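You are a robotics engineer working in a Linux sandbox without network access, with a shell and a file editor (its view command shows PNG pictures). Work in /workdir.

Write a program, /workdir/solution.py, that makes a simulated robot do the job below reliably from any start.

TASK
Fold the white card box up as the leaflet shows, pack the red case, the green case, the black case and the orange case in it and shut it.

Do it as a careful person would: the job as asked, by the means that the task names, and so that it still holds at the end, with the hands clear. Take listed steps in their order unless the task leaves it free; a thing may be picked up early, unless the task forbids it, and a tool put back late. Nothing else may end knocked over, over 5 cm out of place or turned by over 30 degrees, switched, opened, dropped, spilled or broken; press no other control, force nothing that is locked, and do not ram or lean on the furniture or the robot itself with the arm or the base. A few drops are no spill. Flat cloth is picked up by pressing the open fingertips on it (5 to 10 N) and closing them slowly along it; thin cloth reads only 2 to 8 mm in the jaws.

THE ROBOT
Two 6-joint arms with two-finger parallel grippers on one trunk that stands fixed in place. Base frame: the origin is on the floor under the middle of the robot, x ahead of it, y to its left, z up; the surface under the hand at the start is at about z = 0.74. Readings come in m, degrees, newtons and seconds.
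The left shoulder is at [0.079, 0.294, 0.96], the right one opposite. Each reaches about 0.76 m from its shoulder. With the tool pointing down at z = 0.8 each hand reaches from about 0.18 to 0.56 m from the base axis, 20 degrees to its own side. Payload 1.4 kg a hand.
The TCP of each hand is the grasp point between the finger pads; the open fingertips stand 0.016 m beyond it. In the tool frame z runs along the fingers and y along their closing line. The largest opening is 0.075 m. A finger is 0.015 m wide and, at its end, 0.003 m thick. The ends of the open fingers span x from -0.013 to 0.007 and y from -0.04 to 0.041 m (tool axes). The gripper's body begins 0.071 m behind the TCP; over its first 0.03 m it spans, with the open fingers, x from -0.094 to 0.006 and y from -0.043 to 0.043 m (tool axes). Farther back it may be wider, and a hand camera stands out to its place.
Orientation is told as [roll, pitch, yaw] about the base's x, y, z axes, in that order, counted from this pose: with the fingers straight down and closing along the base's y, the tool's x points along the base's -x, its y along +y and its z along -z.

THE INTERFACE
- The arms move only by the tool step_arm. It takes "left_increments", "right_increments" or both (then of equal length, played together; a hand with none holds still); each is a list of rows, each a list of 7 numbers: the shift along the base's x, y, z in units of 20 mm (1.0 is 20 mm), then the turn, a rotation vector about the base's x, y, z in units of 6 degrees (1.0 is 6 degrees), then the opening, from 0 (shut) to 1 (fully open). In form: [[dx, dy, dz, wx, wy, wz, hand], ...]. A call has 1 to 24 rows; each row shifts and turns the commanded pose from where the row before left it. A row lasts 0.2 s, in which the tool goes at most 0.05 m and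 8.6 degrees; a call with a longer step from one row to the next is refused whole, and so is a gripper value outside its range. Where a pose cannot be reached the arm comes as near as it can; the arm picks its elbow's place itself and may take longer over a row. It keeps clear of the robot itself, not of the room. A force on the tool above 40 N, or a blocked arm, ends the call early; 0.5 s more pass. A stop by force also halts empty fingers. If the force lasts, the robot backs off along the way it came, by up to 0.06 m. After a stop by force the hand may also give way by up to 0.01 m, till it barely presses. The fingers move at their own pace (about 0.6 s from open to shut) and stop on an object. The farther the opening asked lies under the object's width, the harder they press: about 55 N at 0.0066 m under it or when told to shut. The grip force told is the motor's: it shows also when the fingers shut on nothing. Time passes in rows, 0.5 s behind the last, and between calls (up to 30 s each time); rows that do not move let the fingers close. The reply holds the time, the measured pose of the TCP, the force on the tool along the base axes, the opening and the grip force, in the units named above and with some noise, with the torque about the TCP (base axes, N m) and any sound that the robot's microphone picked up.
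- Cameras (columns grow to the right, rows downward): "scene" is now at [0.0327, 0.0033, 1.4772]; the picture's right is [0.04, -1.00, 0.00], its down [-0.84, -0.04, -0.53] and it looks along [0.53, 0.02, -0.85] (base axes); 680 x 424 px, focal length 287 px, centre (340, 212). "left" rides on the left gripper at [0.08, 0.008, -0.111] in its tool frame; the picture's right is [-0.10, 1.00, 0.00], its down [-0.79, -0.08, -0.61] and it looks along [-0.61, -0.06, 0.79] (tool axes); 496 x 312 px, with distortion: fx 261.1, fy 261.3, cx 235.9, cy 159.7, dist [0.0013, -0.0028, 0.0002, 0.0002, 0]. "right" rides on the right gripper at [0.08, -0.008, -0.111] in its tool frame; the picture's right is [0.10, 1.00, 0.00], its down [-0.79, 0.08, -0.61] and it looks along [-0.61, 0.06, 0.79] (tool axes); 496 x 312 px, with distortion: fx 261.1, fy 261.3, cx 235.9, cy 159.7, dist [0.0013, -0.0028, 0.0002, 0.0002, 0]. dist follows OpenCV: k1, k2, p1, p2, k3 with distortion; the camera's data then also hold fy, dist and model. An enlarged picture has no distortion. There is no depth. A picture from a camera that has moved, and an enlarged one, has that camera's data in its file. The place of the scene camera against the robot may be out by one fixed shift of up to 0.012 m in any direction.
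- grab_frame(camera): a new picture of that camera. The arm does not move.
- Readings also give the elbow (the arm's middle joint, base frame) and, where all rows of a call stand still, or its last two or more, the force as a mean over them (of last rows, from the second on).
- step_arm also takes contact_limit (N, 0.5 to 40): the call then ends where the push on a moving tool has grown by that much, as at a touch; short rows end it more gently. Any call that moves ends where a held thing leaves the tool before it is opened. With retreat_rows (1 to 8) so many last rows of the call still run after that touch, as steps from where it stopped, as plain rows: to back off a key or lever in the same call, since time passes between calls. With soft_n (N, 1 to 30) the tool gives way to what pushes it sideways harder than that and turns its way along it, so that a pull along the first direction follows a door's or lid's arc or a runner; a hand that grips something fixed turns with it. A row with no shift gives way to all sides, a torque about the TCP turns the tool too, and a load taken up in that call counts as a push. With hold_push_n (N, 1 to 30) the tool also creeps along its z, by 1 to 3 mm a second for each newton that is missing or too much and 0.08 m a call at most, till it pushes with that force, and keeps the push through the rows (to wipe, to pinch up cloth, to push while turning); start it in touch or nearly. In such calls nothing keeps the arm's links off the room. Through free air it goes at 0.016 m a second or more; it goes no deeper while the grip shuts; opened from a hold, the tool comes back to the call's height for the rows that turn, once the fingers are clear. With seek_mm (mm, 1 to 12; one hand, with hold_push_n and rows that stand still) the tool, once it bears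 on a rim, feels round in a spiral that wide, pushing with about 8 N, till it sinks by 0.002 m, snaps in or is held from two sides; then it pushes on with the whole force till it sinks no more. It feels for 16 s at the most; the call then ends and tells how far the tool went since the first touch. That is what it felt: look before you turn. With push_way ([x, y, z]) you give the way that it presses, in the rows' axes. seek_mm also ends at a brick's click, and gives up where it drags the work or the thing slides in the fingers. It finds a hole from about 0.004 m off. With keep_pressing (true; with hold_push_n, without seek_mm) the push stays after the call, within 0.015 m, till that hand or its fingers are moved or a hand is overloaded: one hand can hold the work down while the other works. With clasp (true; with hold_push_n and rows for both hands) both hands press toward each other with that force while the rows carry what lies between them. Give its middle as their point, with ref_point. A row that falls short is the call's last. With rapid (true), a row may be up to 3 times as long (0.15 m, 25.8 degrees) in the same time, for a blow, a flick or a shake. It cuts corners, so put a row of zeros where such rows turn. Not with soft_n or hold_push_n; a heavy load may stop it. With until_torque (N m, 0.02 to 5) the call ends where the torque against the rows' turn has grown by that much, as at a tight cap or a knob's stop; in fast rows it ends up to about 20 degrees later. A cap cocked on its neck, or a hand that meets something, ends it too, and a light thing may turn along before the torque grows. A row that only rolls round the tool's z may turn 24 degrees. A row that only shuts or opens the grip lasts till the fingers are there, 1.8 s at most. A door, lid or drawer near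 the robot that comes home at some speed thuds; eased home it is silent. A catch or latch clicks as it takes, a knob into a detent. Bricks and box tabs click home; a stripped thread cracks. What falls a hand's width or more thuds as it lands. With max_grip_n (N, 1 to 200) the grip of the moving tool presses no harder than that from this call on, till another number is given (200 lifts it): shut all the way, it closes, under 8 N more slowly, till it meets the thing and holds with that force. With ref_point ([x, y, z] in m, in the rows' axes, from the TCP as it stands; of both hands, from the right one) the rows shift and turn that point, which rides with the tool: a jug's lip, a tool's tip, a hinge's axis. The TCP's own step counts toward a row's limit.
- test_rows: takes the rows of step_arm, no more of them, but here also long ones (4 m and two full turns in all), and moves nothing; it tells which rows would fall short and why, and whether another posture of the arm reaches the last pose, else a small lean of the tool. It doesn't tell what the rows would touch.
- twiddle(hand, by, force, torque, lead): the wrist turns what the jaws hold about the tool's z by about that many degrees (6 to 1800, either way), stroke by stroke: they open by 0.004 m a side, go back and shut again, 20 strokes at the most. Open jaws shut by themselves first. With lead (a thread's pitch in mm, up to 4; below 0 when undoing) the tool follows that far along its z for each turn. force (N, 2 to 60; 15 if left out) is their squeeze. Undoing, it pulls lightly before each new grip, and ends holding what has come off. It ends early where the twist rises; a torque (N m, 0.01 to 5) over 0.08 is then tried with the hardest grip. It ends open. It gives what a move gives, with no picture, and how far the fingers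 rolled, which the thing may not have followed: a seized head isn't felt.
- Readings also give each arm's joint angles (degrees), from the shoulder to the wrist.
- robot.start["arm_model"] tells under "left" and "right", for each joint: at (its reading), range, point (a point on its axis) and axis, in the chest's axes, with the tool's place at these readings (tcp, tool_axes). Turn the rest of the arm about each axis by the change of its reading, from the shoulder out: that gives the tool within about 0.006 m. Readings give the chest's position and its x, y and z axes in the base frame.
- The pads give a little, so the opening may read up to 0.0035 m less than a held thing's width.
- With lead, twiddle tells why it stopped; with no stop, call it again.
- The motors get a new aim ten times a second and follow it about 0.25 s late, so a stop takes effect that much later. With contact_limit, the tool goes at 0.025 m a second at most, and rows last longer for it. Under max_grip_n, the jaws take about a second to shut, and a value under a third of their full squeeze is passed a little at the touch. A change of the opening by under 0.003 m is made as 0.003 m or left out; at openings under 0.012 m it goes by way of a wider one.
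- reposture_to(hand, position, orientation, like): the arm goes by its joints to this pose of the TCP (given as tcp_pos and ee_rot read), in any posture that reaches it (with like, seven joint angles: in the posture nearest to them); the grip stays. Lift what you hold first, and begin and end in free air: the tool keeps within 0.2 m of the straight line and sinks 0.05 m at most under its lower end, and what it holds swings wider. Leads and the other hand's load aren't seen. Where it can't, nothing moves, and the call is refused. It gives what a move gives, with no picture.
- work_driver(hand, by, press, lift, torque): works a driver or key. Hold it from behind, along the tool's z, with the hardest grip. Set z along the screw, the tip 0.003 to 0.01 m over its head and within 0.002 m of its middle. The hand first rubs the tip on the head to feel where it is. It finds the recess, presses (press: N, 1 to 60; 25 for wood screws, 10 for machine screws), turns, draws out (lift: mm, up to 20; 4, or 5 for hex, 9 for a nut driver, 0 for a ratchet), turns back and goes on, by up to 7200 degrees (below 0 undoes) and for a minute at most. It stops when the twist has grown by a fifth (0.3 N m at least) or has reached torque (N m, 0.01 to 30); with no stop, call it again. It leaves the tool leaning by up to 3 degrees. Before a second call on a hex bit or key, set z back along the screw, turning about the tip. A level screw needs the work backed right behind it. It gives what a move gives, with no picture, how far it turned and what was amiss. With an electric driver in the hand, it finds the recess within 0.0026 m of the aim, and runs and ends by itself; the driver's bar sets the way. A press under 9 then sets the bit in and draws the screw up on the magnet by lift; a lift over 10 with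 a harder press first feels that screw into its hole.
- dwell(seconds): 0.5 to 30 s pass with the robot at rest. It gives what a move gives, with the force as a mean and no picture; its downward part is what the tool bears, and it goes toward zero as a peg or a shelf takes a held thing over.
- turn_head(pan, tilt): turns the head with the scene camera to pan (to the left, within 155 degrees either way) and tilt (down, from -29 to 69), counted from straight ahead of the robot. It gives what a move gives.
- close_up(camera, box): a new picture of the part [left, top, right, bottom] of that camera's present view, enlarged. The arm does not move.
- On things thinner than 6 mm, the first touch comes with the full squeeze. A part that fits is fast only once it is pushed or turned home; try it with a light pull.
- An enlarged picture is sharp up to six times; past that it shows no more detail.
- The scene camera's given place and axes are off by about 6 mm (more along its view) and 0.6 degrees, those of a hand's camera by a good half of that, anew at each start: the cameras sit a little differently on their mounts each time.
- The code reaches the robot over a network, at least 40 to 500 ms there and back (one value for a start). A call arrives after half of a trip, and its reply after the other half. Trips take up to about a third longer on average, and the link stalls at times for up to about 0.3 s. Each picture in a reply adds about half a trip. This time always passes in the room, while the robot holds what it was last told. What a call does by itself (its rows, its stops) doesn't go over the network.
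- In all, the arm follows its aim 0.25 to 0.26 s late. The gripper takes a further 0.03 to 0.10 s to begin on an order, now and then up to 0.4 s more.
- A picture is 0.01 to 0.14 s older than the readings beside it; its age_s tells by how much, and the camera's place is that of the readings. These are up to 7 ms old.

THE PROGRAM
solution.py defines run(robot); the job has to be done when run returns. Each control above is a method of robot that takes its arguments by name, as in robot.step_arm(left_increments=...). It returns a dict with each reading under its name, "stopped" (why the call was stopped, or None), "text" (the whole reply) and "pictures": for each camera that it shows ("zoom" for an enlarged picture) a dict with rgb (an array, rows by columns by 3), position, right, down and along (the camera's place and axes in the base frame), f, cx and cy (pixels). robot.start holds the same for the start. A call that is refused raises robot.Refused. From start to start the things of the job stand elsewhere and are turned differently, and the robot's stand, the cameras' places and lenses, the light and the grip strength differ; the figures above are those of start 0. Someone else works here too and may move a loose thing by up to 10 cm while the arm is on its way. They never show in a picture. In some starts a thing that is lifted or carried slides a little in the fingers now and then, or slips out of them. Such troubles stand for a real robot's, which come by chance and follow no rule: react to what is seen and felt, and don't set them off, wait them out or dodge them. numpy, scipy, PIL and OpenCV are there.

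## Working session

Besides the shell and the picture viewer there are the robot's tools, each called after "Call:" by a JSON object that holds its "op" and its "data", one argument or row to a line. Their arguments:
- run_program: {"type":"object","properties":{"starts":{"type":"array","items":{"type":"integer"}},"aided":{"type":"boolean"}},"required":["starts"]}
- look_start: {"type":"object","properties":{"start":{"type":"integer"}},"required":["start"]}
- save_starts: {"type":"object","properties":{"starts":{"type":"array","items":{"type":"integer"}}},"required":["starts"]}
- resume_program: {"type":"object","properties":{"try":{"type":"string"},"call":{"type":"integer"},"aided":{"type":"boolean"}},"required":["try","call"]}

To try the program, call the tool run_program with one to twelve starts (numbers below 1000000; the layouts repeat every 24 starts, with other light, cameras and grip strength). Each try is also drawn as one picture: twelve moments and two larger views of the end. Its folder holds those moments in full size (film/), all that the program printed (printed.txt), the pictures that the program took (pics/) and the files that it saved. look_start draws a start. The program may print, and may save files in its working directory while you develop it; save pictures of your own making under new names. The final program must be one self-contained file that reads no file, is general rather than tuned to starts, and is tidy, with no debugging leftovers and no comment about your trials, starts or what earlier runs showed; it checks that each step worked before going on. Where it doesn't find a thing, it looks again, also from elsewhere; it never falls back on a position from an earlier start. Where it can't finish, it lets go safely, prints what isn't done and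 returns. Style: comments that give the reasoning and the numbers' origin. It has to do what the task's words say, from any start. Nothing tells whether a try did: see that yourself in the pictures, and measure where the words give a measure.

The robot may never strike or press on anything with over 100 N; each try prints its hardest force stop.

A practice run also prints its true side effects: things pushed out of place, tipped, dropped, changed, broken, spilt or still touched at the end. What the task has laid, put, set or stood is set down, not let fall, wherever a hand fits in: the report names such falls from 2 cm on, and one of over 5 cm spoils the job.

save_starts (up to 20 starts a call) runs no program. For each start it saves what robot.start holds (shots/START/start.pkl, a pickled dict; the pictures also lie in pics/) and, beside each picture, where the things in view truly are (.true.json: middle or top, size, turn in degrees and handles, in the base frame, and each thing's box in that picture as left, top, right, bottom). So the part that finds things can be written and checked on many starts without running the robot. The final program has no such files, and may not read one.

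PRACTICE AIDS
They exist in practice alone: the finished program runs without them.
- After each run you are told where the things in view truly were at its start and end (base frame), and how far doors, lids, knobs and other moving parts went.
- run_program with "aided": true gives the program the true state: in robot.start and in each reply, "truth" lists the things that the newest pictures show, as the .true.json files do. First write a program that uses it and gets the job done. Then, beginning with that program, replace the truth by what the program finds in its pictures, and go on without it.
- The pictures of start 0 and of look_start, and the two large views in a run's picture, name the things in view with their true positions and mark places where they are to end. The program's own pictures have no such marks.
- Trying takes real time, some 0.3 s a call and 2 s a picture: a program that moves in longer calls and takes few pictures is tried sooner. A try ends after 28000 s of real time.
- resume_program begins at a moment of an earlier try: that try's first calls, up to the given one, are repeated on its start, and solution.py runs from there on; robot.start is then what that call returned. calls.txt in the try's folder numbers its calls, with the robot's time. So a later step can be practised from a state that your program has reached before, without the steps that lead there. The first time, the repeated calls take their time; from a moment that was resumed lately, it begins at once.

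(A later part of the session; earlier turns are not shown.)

```bash
cd /workdir && ls && ls src runs | head -150 && wc -l src/*.py && cat mk.sh lg.sh
```

```text
__pycache__
dev
hold
lg.sh
mk.sh
mont.py
old
pics
runs
shots
solution.py
src
src_ctx7
start0
runs:
001_start0
004_start0
005_start10
006_start11
007_start11
008_start11
009_start11
010_start11
011_start11
012_start11
013_start11
014_start11
015_start11
016_start11
017_start11
018_start11
019_start11
020_start11
021_start11
022_start11
023_start11
024_start11
025_start11
026_start11
027_start11
028_start11
029_start11
030_start11
031_start11
032_start11
033_start11
034_start11
035_start11
036_start11
037_start11
038_start11
039_start11
040_start11
041_start11
042_start11
043_start11
044_start11
045_start11
046_start11
047_start11
048_start11
049_start11
050_start11
051_start11
052_start11
053_start11
054_start11
055_start11
056_start11
057_start11
058_start11
059_start11
060_start11
061_start11
062_start11
063_start11
064_start11
065_start11
066_start11
067_start11
068_start11
069_start11
070_start11
071_start11
072_start11
073_start11
074_start11
075_start11
076_start11
077_start11
078_start11
079_start11
080_start11
081_start11
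082_start11
083_start11
084_start0
084_start1
084_start10
084_start13
084_start14
084_start2
084_start3
084_start4
084_start5
084_start6
084_start7
084_start9
085_start11

src:
a_kin.py
b_move.py
c_see.py
d_model.py
e_sight.py
f_eyes.py
g_plan.py
h_fold.py
i_ears.py
k_wall.py
l_lid.py
m_carry.py
n_job.py
x0.py
x1.py
x2.py
z_dev.py
   126 src/a_kin.py
   222 src/b_move.py
   178 src/c_see.py
    71 src/d_model.py
   213 src/e_sight.py
   114 src/f_eyes.py
   239 src/g_plan.py
   151 src/h_fold.py
    59 src/i_ears.py
   116 src/k_wall.py
   156 src/l_lid.py
   157 src/m_carry.py
   250 src/n_job.py
     0 src/x0.py
     4 src/x1.py
    12 src/x2.py
    81 src/z_dev.py
  2149 total
#!/bin/bash
cd /workdir/src; cat [a-w]_*.py z_dev.py $1.py > ../solution.py; python3 -m py_compile ../solution.py
#!/bin/bash
# lg.sh RUN [from] [to]: the log without the chatter
sed -n "/^P${2:-1} /,/^P${3:-999} /p" /workdir/runs/$1*/log.txt | grep -vE '^    (red|green|black|orange) |^     fit|^         [a-z]+ [lr] ' | cut -c1-${W:-170}
```

```bash
cd /workdir && cat src/h_fold.py src/k_wall.py
```

```text
# ---------------------------------------------------------------- folding a panel up from the table
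# A crease springs back to about 0.6 x (its farthest bend - 12 degrees), so sides and wings are
# bent as far as they go. The flap is bent to 90 only: it has to point down into the box later.

def fold_recipe(name):
    """Spots for the holding hand (box frame), its force, and the angle to bend to."""
    away = -np.sign(PANELS[name][1][1])
    if "side" in name:
        return [(0, 0.035 * away), (0, 0.01 * away)], 16, 133
    if "wing" in name:
        return [(0.135, 0.03 * away), (0.135, 0), (0.17, 0.03 * away)], 22, 176
    if name == "flap":
        return [(0.13, 0), (0.13, 0.04), (0.13, -0.04)], 22, 90
    return [(0.02, 0), (0.02, 0.02), (0.02, -0.02), (0.03, 0)], 16, 78


class Crease:
    """Waypoints for one finger's inner face at a crease, in the upright plane across it.

    flip picks the finger, and lean tilts the hand along the crease. r is the distance outward
    from the crease and z the height above the table.
    """

    def __init__(self, box, name, hand, flip, lean, along=0.0):
        _, middle, out, outline = PANELS[name]
        self.name, self.hand, self.flip, self.lean, self.along = name, hand, flip, lean, along
        self.site = Frame(*box(middle)[:2], box.yaw + np.arctan2(out[1], out[0]))
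        self.length = max(((PANELS[n][3] - middle) @ out).max() for n in family(name))
        # Force at the edge that makes the crease yield: it takes 1.2 N m for each metre of its length.
        self.lift = 1.2 * np.ptp(outline @ np.cross([0, 0, 1], out)) / self.length
        self.press = min(2 + 2.7 * self.lift, 15)
        self.table, self.shift, self.rest = 0.0, 0.0, 0.0   # what touching has told of z and r; the angle at rest

    def at(self, r, z, push=(0, 0), tilt=9, gap=0.045):
        R = self.site.R @ rot_y(rad(tilt)) @ rot_x(rad(-self.flip * self.lean)) @ from_angles(0, 0, -90 * self.flip)
        return tool_at(self.site(r + self.shift, self.along, z + self.table), R, gap, self.flip, self.site.R @ [push[0], 0, push[1]])

    def finger(self, arm):
        """r and z of the working fingertip."""
        p, R = arm.pose()
        r, _, z = self.site.local(2 * p - tool_at(p, R, arm.goal.gap, self.flip).p)
        return r - self.shift, z - self.table

    def strain(self, angle):
        """The share of its full resistance that the crease gives at an angle."""
        return np.clip((angle - self.rest) / (0.7 * self.rest + 14), 0, 1)

    def edge(self, angle, depth, press):
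        """The fingertip depth below the panel's edge, pressing toward the crease and lifting by friction."""
        c, s = np.cos(rad(angle)), np.sin(rad(angle))
        lift = self.lift * (self.strain(angle) if self.rest else min(1, 0.5 + angle / 20)) * (1 - angle / 500)
        return self.at(self.length * c + CARD / 2 * s - 0.1 * depth, self.length * s - depth, (-press * c - lift * s, -press * s + lift * c))

    def down(self, angle, effort=1.0):
        """The fingertip on the panel's outer face, pushing about square to it.

        The push leans toward the crease while the panel is upright, so that the finger gets a
        deeper hold, and away from it later, so that the finger doesn't slide off backward.
        """
        c, s = np.cos(rad(angle)), np.sin(rad(angle))
        force, reach = effort * self.lift / 0.66, 0.66 * self.length
        inward = np.interp(angle, [90, 120, 160], [0.25, 0, -0.25])
        return self.at(reach * c + CARD / 2 * s, reach * s + CARD / 2 * (1 - c), force * np.array([-s - inward * c, c - inward * s]))

    def work(self, top):
        """The key poses of the fold."""
        ways = [self.at(self.length + 0.012, 0), self.edge(25, 0, self.press), self.edge(min(top, 90), 0.012, 0)]
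        if self.name == "front wall":
            return ways + [self.at(0.046, 0.01, tilt=-17), self.at(0.013, 0.047, tilt=0), self.at(0.006, 0.025, tilt=0)]
        return ways + [self.down(min(top, 150))]


class Folder(Hands):
    """One hand holds the card down, and a finger of the other folds a panel."""

    def plan_fold(self, name):
        spots, force, top = fold_recipe(name)
        points, tools = self.obstacles(family(name)), []
        for hand, flip, lean in product(HANDS, (1, -1), (0, 12, 24, -12, -24)):
            crease = Crease(self.box, name, hand, flip, lean)
            work = crease.work(top)
            margin = min(self.room(hand, work, points), 0.012, self.on_table(crease.site(crease.length + 0.012, 0, 0)))
            tools.append((margin * (1 - abs(lean) / 120), crease, work))
        return self.team_up(tools, lambda hand: self.holds(hand, spots, force))

    def fold(self, plan):
        crease = plan.tool
        self.take_hold(plan)
        self.bend(crease, self.loosen(crease), fold_recipe(crease.name)[2])
        self.let_go(other(crease.hand))

    def reach_edge(self, crease, angle, depth):
        """Bring the fingertip to the edge of a panel that stands at this angle; a flat one along the table."""
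        hand = crease.hand
        r, z = crease.length * np.cos(rad(angle)), crease.length * np.sin(rad(angle)) - depth
        down = 0 if angle else -2
        self.move({hand: [crease.at(r + 0.012, z), crease.at(r + 0.010, z, (0, down))]}, step=0.005)
        if down:
            crease.table += crease.finger(self.arm[hand])[1]
        self.move({hand: crease.at(r, z, (-1, down / 2))}, step=0.004)

    def loosen(self, crease):
        """Pry a flat panel up by its edge, far enough that a gap stays under it; gives its angle then."""
        hand, arm, length = crease.hand, self.arm[crease.hand], crease.length
        if length * np.sin(rad(self.angles[crease.name])) > 0.007:
            return self.angles[crease.name]
        self.reach_edge(crease, 0, 0)
        self.move({hand: crease.at(length, 0, (-crease.press, -2))})
        self.trace(crease)  #dev
        for angle in range(12, 66, 6):
            self.move({hand: [crease.edge(angle - d, 0, crease.press) for d in ((8, 4, 0) if angle == 12 else (0,))]})
            self.trace(crease)  #dev
            r, z = crease.finger(arm)
            if np.hypot(r, z) < length - 0.01:
                self.move({hand: [crease.at(r, z + 0.005), crease.at(length + 0.012, z + 0.005)]})
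                raise Trouble(f"the finger slipped off the {crease.name}")
            if z > length * np.sin(rad(25)):
                break
        self.move({hand: [crease.edge(4, 0, 0.7 * crease.press), crease.at(length + 0.010, 0.004)]}, step=0.004)
        self.peek(crease.name)  #dev
        return 5.6 if crease.name == "front wall" else 10

    def bend(self, crease, start, top):
        """Get under the raised edge, push the panel on to top degrees, and ease it back.

        Let go at once, the panel snaps back and loses some of its set.
        """
        hand, length = crease.hand, crease.length
        depth = min(length * np.sin(rad(start)) - 0.001, 0.35 * length)
        crease.rest = start

        def lifting(angle):
            return crease.edge(angle, depth, crease.lift * np.interp(angle, [20, 60], [1.5, 0.3]))

        self.reach_edge(crease, start, depth)
        if start < 25:
            self.move({hand: lifting(start)}, step=0.004)
            crease.shift += np.clip(crease.finger(self.arm[hand])[0] - length * np.cos(rad(start + 5)), -0.006, 0.006)
        ways = [lifting(a) for a in np.arange(start, 60, 8.0)]
        ways += [crease.down(a, crease.strain(a) * np.interp(a, [85, 115], [0.85, 1]))
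                 for a in np.linspace(max(start, 80), min(top, 164), 9)]
        self.crease = crease  #dev
        if self.follow(hand, dense(ways, 0.004)) and top > 164:
            self.move({hand: crease.down(top, 1.7)}, step=0.0015)
        self.trace(crease); self.peek(crease.name)  #dev
        r, z = crease.finger(self.arm[hand])
        reached = min(deg(np.arctan2(z, r)) % 360, top)
        crease.rest = 0.6 * (reached - 12)
        self.move({hand: [crease.down(a, 0.8 * crease.strain(a)) for a in np.linspace(reached - 10, max(crease.rest - 20, 10), 6)]}, step=0.003)


# ---------------------------------------------------------------- the front wall

class Roller(Ears):
    """The front wall is kinked at its top, rolled over the ears, and pressed till its tabs click."""

    def kink(self, plan):
        """Stand the wall up, pinch it just above its top crease, and lay it back with that part kept upright."""
        crease, hand = plan.tool, plan.tool.hand

        def held(wall, tilt, gap=0.0, push=(0, 0)):
            return crease.at(0.046 * np.cos(rad(wall)) + gap / 2, 0.046 * np.sin(rad(wall)) + CARD / 2, push, tilt, gap)

        self.take_hold(plan)
        start = self.loosen(crease)
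        depth = min(crease.length * np.sin(rad(start)), 0.016)
        self.reach_edge(crease, start, depth)
        self.move({hand: [crease.edge(angle, max(depth, deeper), crease.lift * np.interp(angle, [10, 60], [1.8, 0.3]))
                          for angle, deeper in zip(np.linspace(start, 78, 6), np.linspace(depth, 0.012, 6))]}, step=0.004)
        self.trace(crease); self.peek('front wall')  #dev
        self.move({hand: [held(78, 9, 0.02, (-1, 0)), held(78, 9, 0.02, (-1, 0)), held(78, 9)]}, step=0.006, max_grip_n=30, rest=3)
        self.trace(crease); self.peek('front wall')  #dev
        if self.arm[hand].gap < 0.001:
            raise Trouble("the fingers missed the front wall")
        self.move({hand: [held(55, -5), held(30, -12), held(8, -17, 0, (0, -2))]}, step=0.004, spin=3.0, rest=1)
        self.trace(crease); self.peek('front wall')  #dev
        self.move({hand: [held(20, -10), held(33, 0)]}, step=0.004, spin=3.0)
        self.move({hand: held(33, 0, 0.03)}, rest=2)
        self.move({hand: self.arm[hand].goal.moved(0, 0, 0.06)})
        self.let_go(other(hand))

    def plan_roll(self, name):
        spots, force, _ = fold_recipe(name)
        points, tools = self.obstacles(family(name) + family("left side") + family("right side")), []
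        for hand, flip, lean in product(HANDS, (1, -1), (0, 12, -12)):
            roll = Roll(self.box, name, hand, flip, lean)
            work = roll.ways(Roll.OVER)[::2]
            margin = min(self.room(hand, work + roll.ways(Roll.HOME)[-1:], points), 0.012)
            if margin > 0 and all(max((score for score, _ in options), default=0) > 0 for options in self.helps(roll)):
                tools.append((margin * (1 - abs(lean) / 60), roll, work))
        return self.team_up(tools, lambda hand: self.holds(hand, spots, force))

    def roll(self, plan):
        """The outer finger stands the wall up, then the inner one rolls its upper part down over the ears."""
        roll, hand, helper = plan.tool, plan.tool.hand, other(plan.tool.hand)
        *sides, top = self.helps(roll)
        self.take_hold(plan)
        self.move({hand: roll.ways(Roll.OVER)}, step=0.005)
        self.trace(roll); self.peek('front wall')  #dev
        self.angles.update(Roll.HALF_WAY)
        self.let_go(helper)
        for options in sides:
            ways = self.reach(helper, options)
            self.move({helper: ways[1]}, step=0.005, rest=1)
            self.move({helper: ways[0]}, step=0.006)
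            self.trace(roll); self.peek('front wall')  #dev
        self.park([helper])
        self.move({hand: roll.ways(Roll.HOME)}, step=0.004, max_grip_n=200)
        self.trace(roll); self.peek('front wall')  #dev
        self.move({hand: roll.ways(Roll.PINCH)}, rest=4, step=0.005)
        self.trace(roll); self.peek('front wall')  #dev
        self.angles.update(LOCKED)
        # The wall is 9 mm thick: the grip eases to about 10 N so that the inner wall can sink.
        self.move({hand: Way(gap=0.0075, push=(0, 0, -2))}, rest=2)
        self.move({helper: self.reach(helper, top)[1]}, step=0.005)
        for force in (10, 16, 21, 25, 28, 31):
            self.move({helper: Way(push=(0, 0, -force))}, rest=2)
            log('   press', force, self.box.local(self.arm[helper].pose()[0]) * 1000, 'click' in self.reply['text']); self.peek('front wall')  #dev
            if "click" in self.reply["text"]:
                break
        self.move({hand: Way(gap=0.03)}, rest=3)
        self.let_go(helper)
        self.move({hand: Way(gap=GAP)}, rest=1)

    def helps(self, roll):
        """Options (score, waypoints) for the other hand's three presses: on each side, then on the wall's top."""
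        for name in SIDES:
            yield list(self.side_presses(other(roll.hand), name, self.balls(roll.hand, roll.ways(Roll.OVER)[-1])))
        yield list(self.top_presses(other(roll.hand), self.balls(roll.hand, *roll.ways(Roll.PINCH))))

    def side_presses(self, hand, name, there):
        """A side wall is pushed upright for a moment, so that its ear slips under the wall's top."""
        points = self.obstacles([name], Roll.HALF_WAY)
        for flip, lean, along in product((1, -1), range(-30, 31, 10), (0, 0.015, 0.03)):
            crease = Crease(self.box, name, hand, flip, lean, -np.sign(PANELS[name][1][1]) * along)
            ways = [crease.at(0.026, 0.028, (0, 0), 5, 0.04), crease.at(0.001, 0.028, (-2.2, 0), 0, 0.03)]
            margin = min(self.room(hand, ways, points), 0.008)
            if margin > 0:
                yield 0.012 + min(margin, apart(self.balls(hand, *ways), there)) - 0.05 * along - 2e-5 * abs(lean), ways

    def top_presses(self, hand, there):
        """Shut fingers lean over the floor, with their sloping edge across the wall's top."""
        for v, yaw, pitch, roll in product((-0.07, -0.055, -0.04, 0.04, 0.055, 0.07), range(-30, 31, 15), (20, 28, 36), range(-20, 21, 10)):
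            R = self.box.R @ from_angles(roll, pitch, yaw)
            way = Way(self.box(-0.055, v, 0.048) - R @ [-0.014, 0, -0.008], R, 0.0)
            margin = min(self.room(hand, [way]), 0.01)
            if margin > 0:
                margin += min(apart(self.balls(hand, way), there), 0.03)
                yield margin - 1e-4 * (abs(roll) + pitch) - 0.05 * abs(v), [way.moved(0, 0, 0.012), way]


class Roll(Crease):
    """The fingers astride the front wall."""

    # r and z (mm) of the inner fingertip, the hand's tilt, opening (mm), push outward and upward
    OVER = [(72, 50, 20, 44, 0, 0), (53, 53, 20, 44, -0.5, 0), (33, 61, 20, 44, -1.4, 0), (12, 65, 20, 44, -2, -1.2),
            (-9, 61, 20, 44, -2, -3), (-20, 55, 20, 44, -1, -6)]
    HOME = [(-25, 45, 15, 36, 1, -6.5), (-28, 35, 8, 32, 1, -7.5), (-27, 25, 0, 30, 1, -6.5), (-31, 13, 0, 33, 0.5, -6),
            (-31, 3, 0, 33, 0, -4)]
    PINCH = [(-4, 3, 0, 0, 0, -2)]
    HALF_WAY = {"front wall": 78, "wall top": 66, "inner wall": 19}   # the wall's angles at the end of OVER

    def ways(self, table):
        return [self.at((r + gap * np.cos(rad(tilt))) / 1000, (z - gap * np.sin(rad(tilt))) / 1000, push, tilt, gap / 1000)
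                for r, z, tilt, gap, *push in table]
```

```bash
cd /workdir && cat src/a_kin.py src/b_move.py src/d_model.py
```

```text
import re
from collections import Counter, namedtuple
from copy import copy
from itertools import product

import cv2
import numpy as np
from scipy import ndimage as ndi
from scipy.optimize import least_squares
from scipy.spatial import KDTree
from scipy.spatial.transform import Rotation

rad, deg = np.radians, np.degrees
HANDS = ("left", "right")
SIDE = {"left": 1, "right": -1}
TABLE = 0.74


class Trouble(Exception):
    """A step that could not be done."""


class Moved(Trouble):
    """A thing is no longer where it was seen."""


# ---------------------------------------------------------------- geometry

def rot_x(a):
    c, s = np.cos(a), np.sin(a)
    return np.array([[1, 0, 0], [0, c, -s], [0, s, c]])


def rot_y(a):
    c, s = np.cos(a), np.sin(a)
    return np.array([[c, 0, s], [0, 1, 0], [-s, 0, c]])


def rot_z(a):
    c, s = np.cos(a), np.sin(a)
    return np.array([[c, -s, 0], [s, c, 0], [0, 0, 1]])


def turn(vector):
    return cv2.Rodrigues(np.asarray(vector, float))[0]


def turn_vector(R):
    return Rotation.from_matrix(R).as_rotvec()


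def unit(v):
    return np.asarray(v, float) / np.linalg.norm(v)


def wrap(a, period=2 * np.pi):
    return (a + period / 2) % period - period / 2


DOWN = np.diag([-1.0, 1.0, -1.0])


def from_angles(roll, pitch, yaw):
    """Tool axes for an orientation as the readings give it."""
    return rot_z(rad(yaw)) @ rot_y(rad(pitch)) @ rot_x(rad(roll)) @ DOWN


# ---------------------------------------------------------------- the arms
# Link lengths and joint ranges are those of robot.start["arm_model"], without its idle third
# joint. Poses in this program are those of the middle of the fingers' end, not of the TCP.

LOW = rad([-148, -88, 2, -88, 2, -118])
HIGH = rad([173, 118, 175, 88, 178, 118])
LEVEL = np.array([[0.0, 0, 1], [0, 1, 0], [-1, 0, 0]])   # tool axes of the straight wrist
TIP = np.array([0.001, 0, 0.016])                        # the fingers' end, from the TCP
WRIST = np.array([0.045, 0, 0.1823])                     # the fingers' end, from the wrist
GAP = 0.075


def chain(hand, q):
    """Points and axes of the six joints, then place and axes of the fingers' end."""
    s = SIDE[hand]
    R1 = rot_z(-s * q[0])
    R2 = R1 @ rot_y(q[1])
    R3 = R2 @ rot_y(q[2] - np.pi / 2)
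    R4 = R3 @ rot_y(q[3])
    R5 = R4 @ rot_z(s * (q[4] - np.pi / 2))
    R = R5 @ rot_x(-s * q[5]) @ LEVEL
    points = np.cumsum([[0.06, 0.3 * s, 0.96], R1 @ [0.02, 0, 0], R2 @ [0, 0, 0.264],
                        R3 @ [0.245, 0, 0.06], R4 @ [0.074, 0, 0], [0, 0, 0]], axis=0)
    axes = np.array([[0, 0, -s], R1[:, 1], R1[:, 1], R1[:, 1], s * R4[:, 2], -s * R5[:, 0]])
    return points, axes, points[5] + R @ WRIST, R


def forward(hand, q):
    return chain(hand, q)[2:]


def inverse(hand, p, R):
    """Joint angles with the elbow up, or None where the arm is too short."""
    s = SIDE[hand]
    w = p - R @ WRIST - [0.06, 0.3 * s, 0.96]
    swing = np.arctan2(w[1], w[0])
    M = rot_z(-swing) @ R @ LEVEL.T
    pitch = np.arctan2(-M[2, 0], M[0, 0])
    out, up = np.hypot(w[0], w[1]) - 0.02 - 0.074 * np.cos(pitch), w[2] + 0.074 * np.sin(pitch)
    upper, fore = 0.264, np.hypot(0.245, 0.06)
    c = (out ** 2 + up ** 2 - upper ** 2 - fore ** 2) / (2 * upper * fore)
    if abs(c) > 1:
        return None
    bend = np.arccos(c)
    shoulder = np.arctan2(out, up) - np.arctan2(fore * np.sin(bend), upper + fore * c)
    elbow = bend + np.arctan2(0.06, 0.245)
    return np.array([-s * swing, shoulder, elbow, pitch - shoulder - elbow + np.pi / 2,
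                     np.pi / 2 + s * np.arcsin(np.clip(M[1, 0], -1, 1)),
                     -s * np.arctan2(-M[1, 2], M[1, 1])])


def sag(hand, q):
    """The two wrist hinges give 0.8 degrees per N m under the gripper's weight."""
    points, axes, _, R = chain(hand, q)
    out = np.zeros(6)
    for j in (3, 4):
        lever = 1.05 * (points[5] - points[j]) + 0.7 * 0.07 * R[:, 2]
        out[j] = rad(0.8) * axes[j] @ np.cross(lever, [0, 0, -9.81])
    return out


# ---------------------------------------------------------------- motion

STIFFNESS = np.array([80.0, 80, 80, 10, 10, 10])        # N m per radian, from pressing on a table
GIVE = rad([0, 0, 0, 0.8, 0.8, 0.8])                    # per N m: what the wrist gives unread
SOFTEST = 180                                           # N per m, across the tool
FRICTION = rad([0.25, 0.62, 0.40, 0.25, 0.35, 0.35])    # how far a moving joint trails its command


class Way:
    """A waypoint: place and axes of the fingers' end, opening (m), push on the work (N)."""

    def __init__(self, p=None, R=None, gap=None, push=(0, 0, 0)):
        self.p = None if p is None else np.array(p, float)
        self.R, self.gap, self.push = R, gap, np.array(push, float)

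    def after(self, last):
        return Way(last.p if self.p is None else self.p, last.R if self.R is None else self.R,
                   last.gap if self.gap is None else self.gap, self.push)

    def toward(self, other, t):
        return Way(self.p + t * (other.p - self.p), turn(t * turn_vector(other.R @ self.R.T)) @ self.R,
                   self.gap + t * (other.gap - self.gap), self.push + t * (other.push - self.push))

    def moved(self, *shift):
        return Way(self.p + np.ravel(shift), self.R, self.gap)


def dense(ways, step):
    """The same path with its waypoints about step (m) apart."""
    far = np.r_[0, np.cumsum([np.linalg.norm(b.p - a.p) for a, b in zip(ways, ways[1:])])]
    at = np.interp(np.linspace(0, far[-1], int(far[-1] / step) + 2), far, np.arange(len(ways)))
    return [ways[i].toward(ways[i + 1], t - i) for t, i in zip(at, np.minimum(at.astype(int), len(ways) - 2))]


def bending(hand, q, push):
    """How far the command must lie beyond the joints for this push."""
    points, axes, p, _ = chain(hand, q)
    return np.cross(axes, p - points) @ push * (1 / STIFFNESS + GIVE)


class Arm:
    """One arm: where it truly is, and the commands that bring it to a true pose."""

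    def __init__(self, hand, reply):
        self.hand = hand
        self.offset = np.zeros(6)      # true joint angles less their readings
        self.shift = np.zeros(3)       # true place of the arm's foot less the nominal one
        self.droop = np.zeros(6)       # readings less commands, apart from friction
        self.read(reply)
        self.restart()

    def read(self, reply):
        R = from_angles(*reply[self.hand + "_ee_rot"])
        self.told = (np.array(reply[self.hand + "_tcp_pos"]) + R @ TIP, R)
        self.q = inverse(self.hand, *self.told)
        if self.q is None:
            self.q = rad(np.delete(reply[self.hand + "_joint angles"], 2))
        self.gap = reply[self.hand + "_opening"]
        self.force = np.array(reply[self.hand + "_wrist_force"])  #dev

    def restart(self):
        """At the start and after a stop the robot's command is the pose that it reads."""
        self.command, self.q_command = self.told, self.q.copy()
        self.q_aim, self.way = self.q.copy(), np.zeros(6)
        self.goal = Way(*self.pose(), min(self.gap, GAP))

    def true(self, q):
        p, R = forward(self.hand, q + self.offset)
        return p + self.shift, R

    def joints(self, p, R):
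        q = inverse(self.hand, p - self.shift, R)
        return None if q is None else q - self.offset

    def spare(self, p, R):
        """Degrees left to the nearest joint limit; a nearly straight elbow counts as one."""
        q = self.joints(p, R)
        return -90.0 if q is None else deg(min((q - LOW).min(), (HIGH - q).min(), q[2] - rad(22)))

    def pose(self):
        torque = STIFFNESS * (self.q - self.q_command - self.droop + self.way * FRICTION)
        return self.true(self.q + sag(self.hand, self.q) + GIVE * torque)

    def reading_for(self, p, R):
        if self.spare(p, R) < -3:
            raise Trouble(f"the {self.hand} hand can't reach {np.round(p, 3)}")
        q = self.joints(p, R)
        return q - sag(self.hand, q + self.offset)

    def row(self, goal):
        """The row that leads on to goal, with friction and the wanted push allowed for."""
        q = self.reading_for(goal.p, goal.R)
        self.way = np.clip(self.way + (q - self.q_aim) / rad(0.15), -1, 1)
        self.q_aim, self.goal = q, goal
        return self.row_to(q + self.way * FRICTION - self.droop + bending(self.hand, q, goal.push))

    def row_to(self, q):
        self.q_command = np.clip(q, LOW + 0.005, HIGH - 0.005)
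        (p0, R0), (p, R) = self.command, forward(self.hand, self.q_command)
        self.command = (p, R)
        shift, spin = (p - R @ TIP) - (p0 - R0 @ TIP), turn_vector(R @ R0.T)
        return [*(shift / 0.02).tolist(), *(deg(spin) / 6).tolist(), float(np.clip(self.goal.gap / GAP, 0, 1))]

    def trial_rows(self, ways, shift):
        """The rows for these waypoints, with nothing changed in the arm's state."""
        twin = copy(self)
        return [twin.row(Way(w.p + shift, w.R, w.gap, w.push)) for w in ways]

    def miss(self):
        return self.pose()[0] - self.goal.p


class Body:
    """Both arms, moved together along waypoints."""

    def __init__(self, robot):
        self.robot = robot
        self.arm = {h: Arm(h, robot.start) for h in HANDS}

    def send(self, rows, **options):
        """One row a step for each hand; gives the number of steps done before the fingers lost touch."""
        pieces, steps = {h: [] for h in rows}, []
        for i, step in enumerate(np.array(list(rows.values())).swapaxes(0, 1)):
            count = int(max(np.linalg.norm(step[:, :3], axis=1).max() / 2.4, np.linalg.norm(step[:, 3:6], axis=1).max() / 1.4)) + 1
            for h, row in zip(rows, step):
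                pieces[h] += [[*(row[:6] / count).tolist(), float(row[6])]] * count
            steps += [i] * count
        size = int(np.ceil(len(steps) / np.ceil(len(steps) / 24)))
        for i in range(0, len(steps), size):
            self.reply = self.robot.step_arm(**{h + "_increments": r[i:i + size] for h, r in pieces.items()}, **options)
            for arm in self.arm.values():
                arm.read(self.reply)
            stop = self.reply["stopped"] or "".join(line for line in self.reply["text"].split("\n") if "out of reach" in line)
            if stop:
                for h in rows:
                    self.arm[h].restart()
                if "left the tool" not in stop:
                    raise Trouble(f"a move was cut short: {stop}")
                log("LOST", stop)  #dev
                return steps[min(i + int(re.search(r"row (\d+)", stop).group(1)), len(steps)) - 1]
        return steps[-1] + 1

    def move(self, paths, step=0.015, spin=5.0, rest=0, carrying=False, **options):
        """Straight lines through each hand's waypoints, step (m) and spin (degrees) a row at most."""
        paths = {h: [p] if isinstance(p, Way) else p for h, p in paths.items()}
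        last = {h: self.arm[h].goal for h in paths}
        goals = {h: [] for h in paths}
        for i in range(max(map(len, paths.values()))):
            ends = {h: p[i].after(last[h]) if i < len(p) else last[h] for h, p in paths.items()}
            count = max(max(np.linalg.norm(e.p - last[h].p) / step,
                            deg(np.linalg.norm(turn_vector(e.R @ last[h].R.T))) / spin,
                            np.linalg.norm(e.push - last[h].push) / 3,
                            abs(e.gap - last[h].gap) / 0.025, 1) for h, e in ends.items())
            count = int(np.ceil(count - 1e-6))
            for h, e in ends.items():
                goals[h] += [last[h].toward(e, (k + 1) / count) for k in range(count)]
            last = ends
        for h in paths:
            for g in goals[h]:
                self.arm[h].reading_for(g.p, g.R)
        goals = {h: g + g[-1:] * rest for h, g in goals.items()}
        # Card that slides between the fingers ends a call as a lost load does; the move then goes on.
        for _ in range(8):
            done = self.send({h: [self.arm[h].row(g) for g in goals[h]] for h in paths}, **options)
            goals = {h: g[done:] for h, g in goals.items()}
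            if not any(goals.values()):
                return
            if carrying:
                break
        raise Trouble("what the hand held has left it")

    def travel(self, paths, **options):
        """A brisk move through free air; the miss at its end tells how the arm droops."""
        self.move(paths, step=0.03, spin=6.0, **options)
        for h in paths:
            arm = self.arm[h]
            arm.droop += 0.35 * np.clip(arm.q - arm.q_aim, -0.03, 0.03)

    def follow(self, hand, ways, most=2.2, backing=None):
        """Creep along close waypoints against a load that is known only roughly.

        Each step aims just beyond where the finger has got to, and its lag or lead corrects the
        push, so the soft arm never winds up far enough to shoot ahead.
        """
        arm, places = self.arm[hand], np.array([w.p for w in ways])
        ahead = [unit(d) for d in np.gradient(places, axis=0)]
        expected = [max(w.push @ d, 1.0) for w, d in zip(ways, ahead)]
        here, more = 0, 0.0
        self.move({hand: ways[0]}, step=0.004)
        for _ in range(2 * len(ways) + 10):
            way, direction, size = ways[here + 1], ahead[here + 1], expected[here + 1]
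            goals = {hand: Way(way.p, way.R, way.gap, way.push + more * (way.push / size if more > 0 else direction))}
            if backing:
                goals.update(backing(goals[hand]))
            self.move(goals)
            self.trace(hand, 2)  #dev
            more = max(more - SOFTEST * arm.miss() @ direction, -size)
            distance = np.linalg.norm(places - arm.pose()[0], axis=1)
            here = distance.argmin()
            if here == len(ways) - 1:
                return True
            if distance[here] > 0.014 or more + size > most * max(expected):
                break
        return False

    def settle(self, hands, within=0.0015, tries=3):
        """Take up what is left of the miss, in free air."""
        for _ in range(tries):
            rows = {}
            for h in hands:
                arm = self.arm[h]
                if np.linalg.norm(arm.miss()) > within:
                    error = arm.q_aim - arm.q
                    way = np.where(abs(error) > rad(0.2), np.sign(error), arm.way)
                    q = arm.q_command + np.where(way * arm.way < 0, (way - arm.way) * FRICTION * 0.8, 0)
                    arm.way = way
                    rows[h] = [arm.row_to(q + np.where(abs(error) > rad(0.12), 0.8 * error, 0))]
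            if not rows:
                return
            self.send(rows)


# ---------------------------------------------------------------- the box's panels
# Each panel: parent, middle of its crease, the way it extends from there, and its outline when
# flat (mm). The creases lie in the middle of the card's thickness.

def mirrored(half):
    return half + [(u, -v) for u, v in half[::-1]]


def box_panels():
    panels = {
        "floor": (None, (0, 0), (1, 0), mirrored([(-61.5, 86.5), (61.5, 86.5)])),
        "front wall": ("floor", (-61.5, 0), (-1, 0), mirrored([(-104.5, 87), (-61.5, 87)])),
        "wall top": ("front wall", (-104.5, 0), (-1, 0), mirrored([(-111.5, 84), (-104.5, 84)])),
        "inner wall": ("wall top", (-111.5, 0), (-1, 0), mirrored([(-151.5, 80.8), (-111.5, 84)])),
        "back wall": ("floor", (61.5, 0), (1, 0), mirrored([(61.5, 86.5), (104.5, 86.5)])),
        "lid": ("back wall", (104.5, 0), (1, 0), mirrored([(104.5, 82.5), (216.5, 82.5)])),
        "flap": ("lid", (216.5, 0), (1, 0), mirrored([(216.5, 77.3), (251.3, 65)]))}
    for name, s in SIDE.items():
        for part, (parent, crease, out, outline) in {
            "side": ("floor", (0, 86.5), (0, 1), [(-58.5, 86.5), (-58.5, 129.5), (58.5, 129.5), (58.5, 86.5)]),
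            "front ear": (name + " side", (-58.5, 108.7), (-1, 0),
                          [(-58.5, 90), (-113, 90), (-113, 117.8), (-93.3, 127.5), (-58.5, 127.5)]),
            "back ear": (name + " side", (58.5, 108.7), (1, 0),
                         [(58.5, 127.5), (89, 127.5), (108.8, 117.6), (108.8, 90), (58.5, 90)]),
            "wing": ("lid", (173, 82.5), (0, 1), [(111.5, 82.5), (116.5, 95.2), (125, 103), (135.5, 109.8),
                                                  (149, 116.6), (197, 116.6), (210.3, 82.5)])}.items():
            flip = np.array([1, s])
            panels[f"{name} {part}"] = (parent, crease * flip, out * flip, outline * flip)
    return {name: (parent, np.r_[crease, 1.5] / 1000, np.r_[out, 0.0], np.c_[outline, np.full(len(outline), 1.5)] / 1000)
            for name, (parent, crease, out, outline) in panels.items()}


PANELS = box_panels()
SIDES = ("left side", "right side")
# Once its tabs are in their slots, the front wall holds these panels square.
LOCKED = dict.fromkeys(SIDES + ("left front ear", "right front ear", "front wall", "wall top", "inner wall"), 90.0)


def family(name):
    """A panel and all that hang on it."""
    return [name] + [n for child in PANELS if PANELS[child][0] == name for n in family(child)]


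def folding(name, angles):
    """Turn and shift that take a panel from the flat blank to its place at these crease angles."""
    parent, crease, out, _ = PANELS[name]
    if parent is None:
        return np.eye(3), np.zeros(3)
    R, t = folding(parent, angles)
    bend = turn(np.cross(out, [0, 0, 1.0]) * rad(angles.get(name, 0)))
    return R @ bend, R @ (crease - bend @ crease) + t


def folded(name, points, angles):
    R, t = folding(name, angles)
    return points @ R.T + t


EDGES = {name: np.insert(rim_points(panel[3][:, :2], 0.008, 0.004, 0)[0], 2, CARD / 2, axis=1) for name, panel in PANELS.items()}


def extent(angles, leave=()):
    """Points along the panels' edges, in the box frame."""
    return np.vstack([folded(name, points, angles) for name, points in EDGES.items() if name not in leave])


def standing_edges(angles, leave=()):
    points = extent(angles, leave)
    return points[points[:, 2] > 0.006]
```

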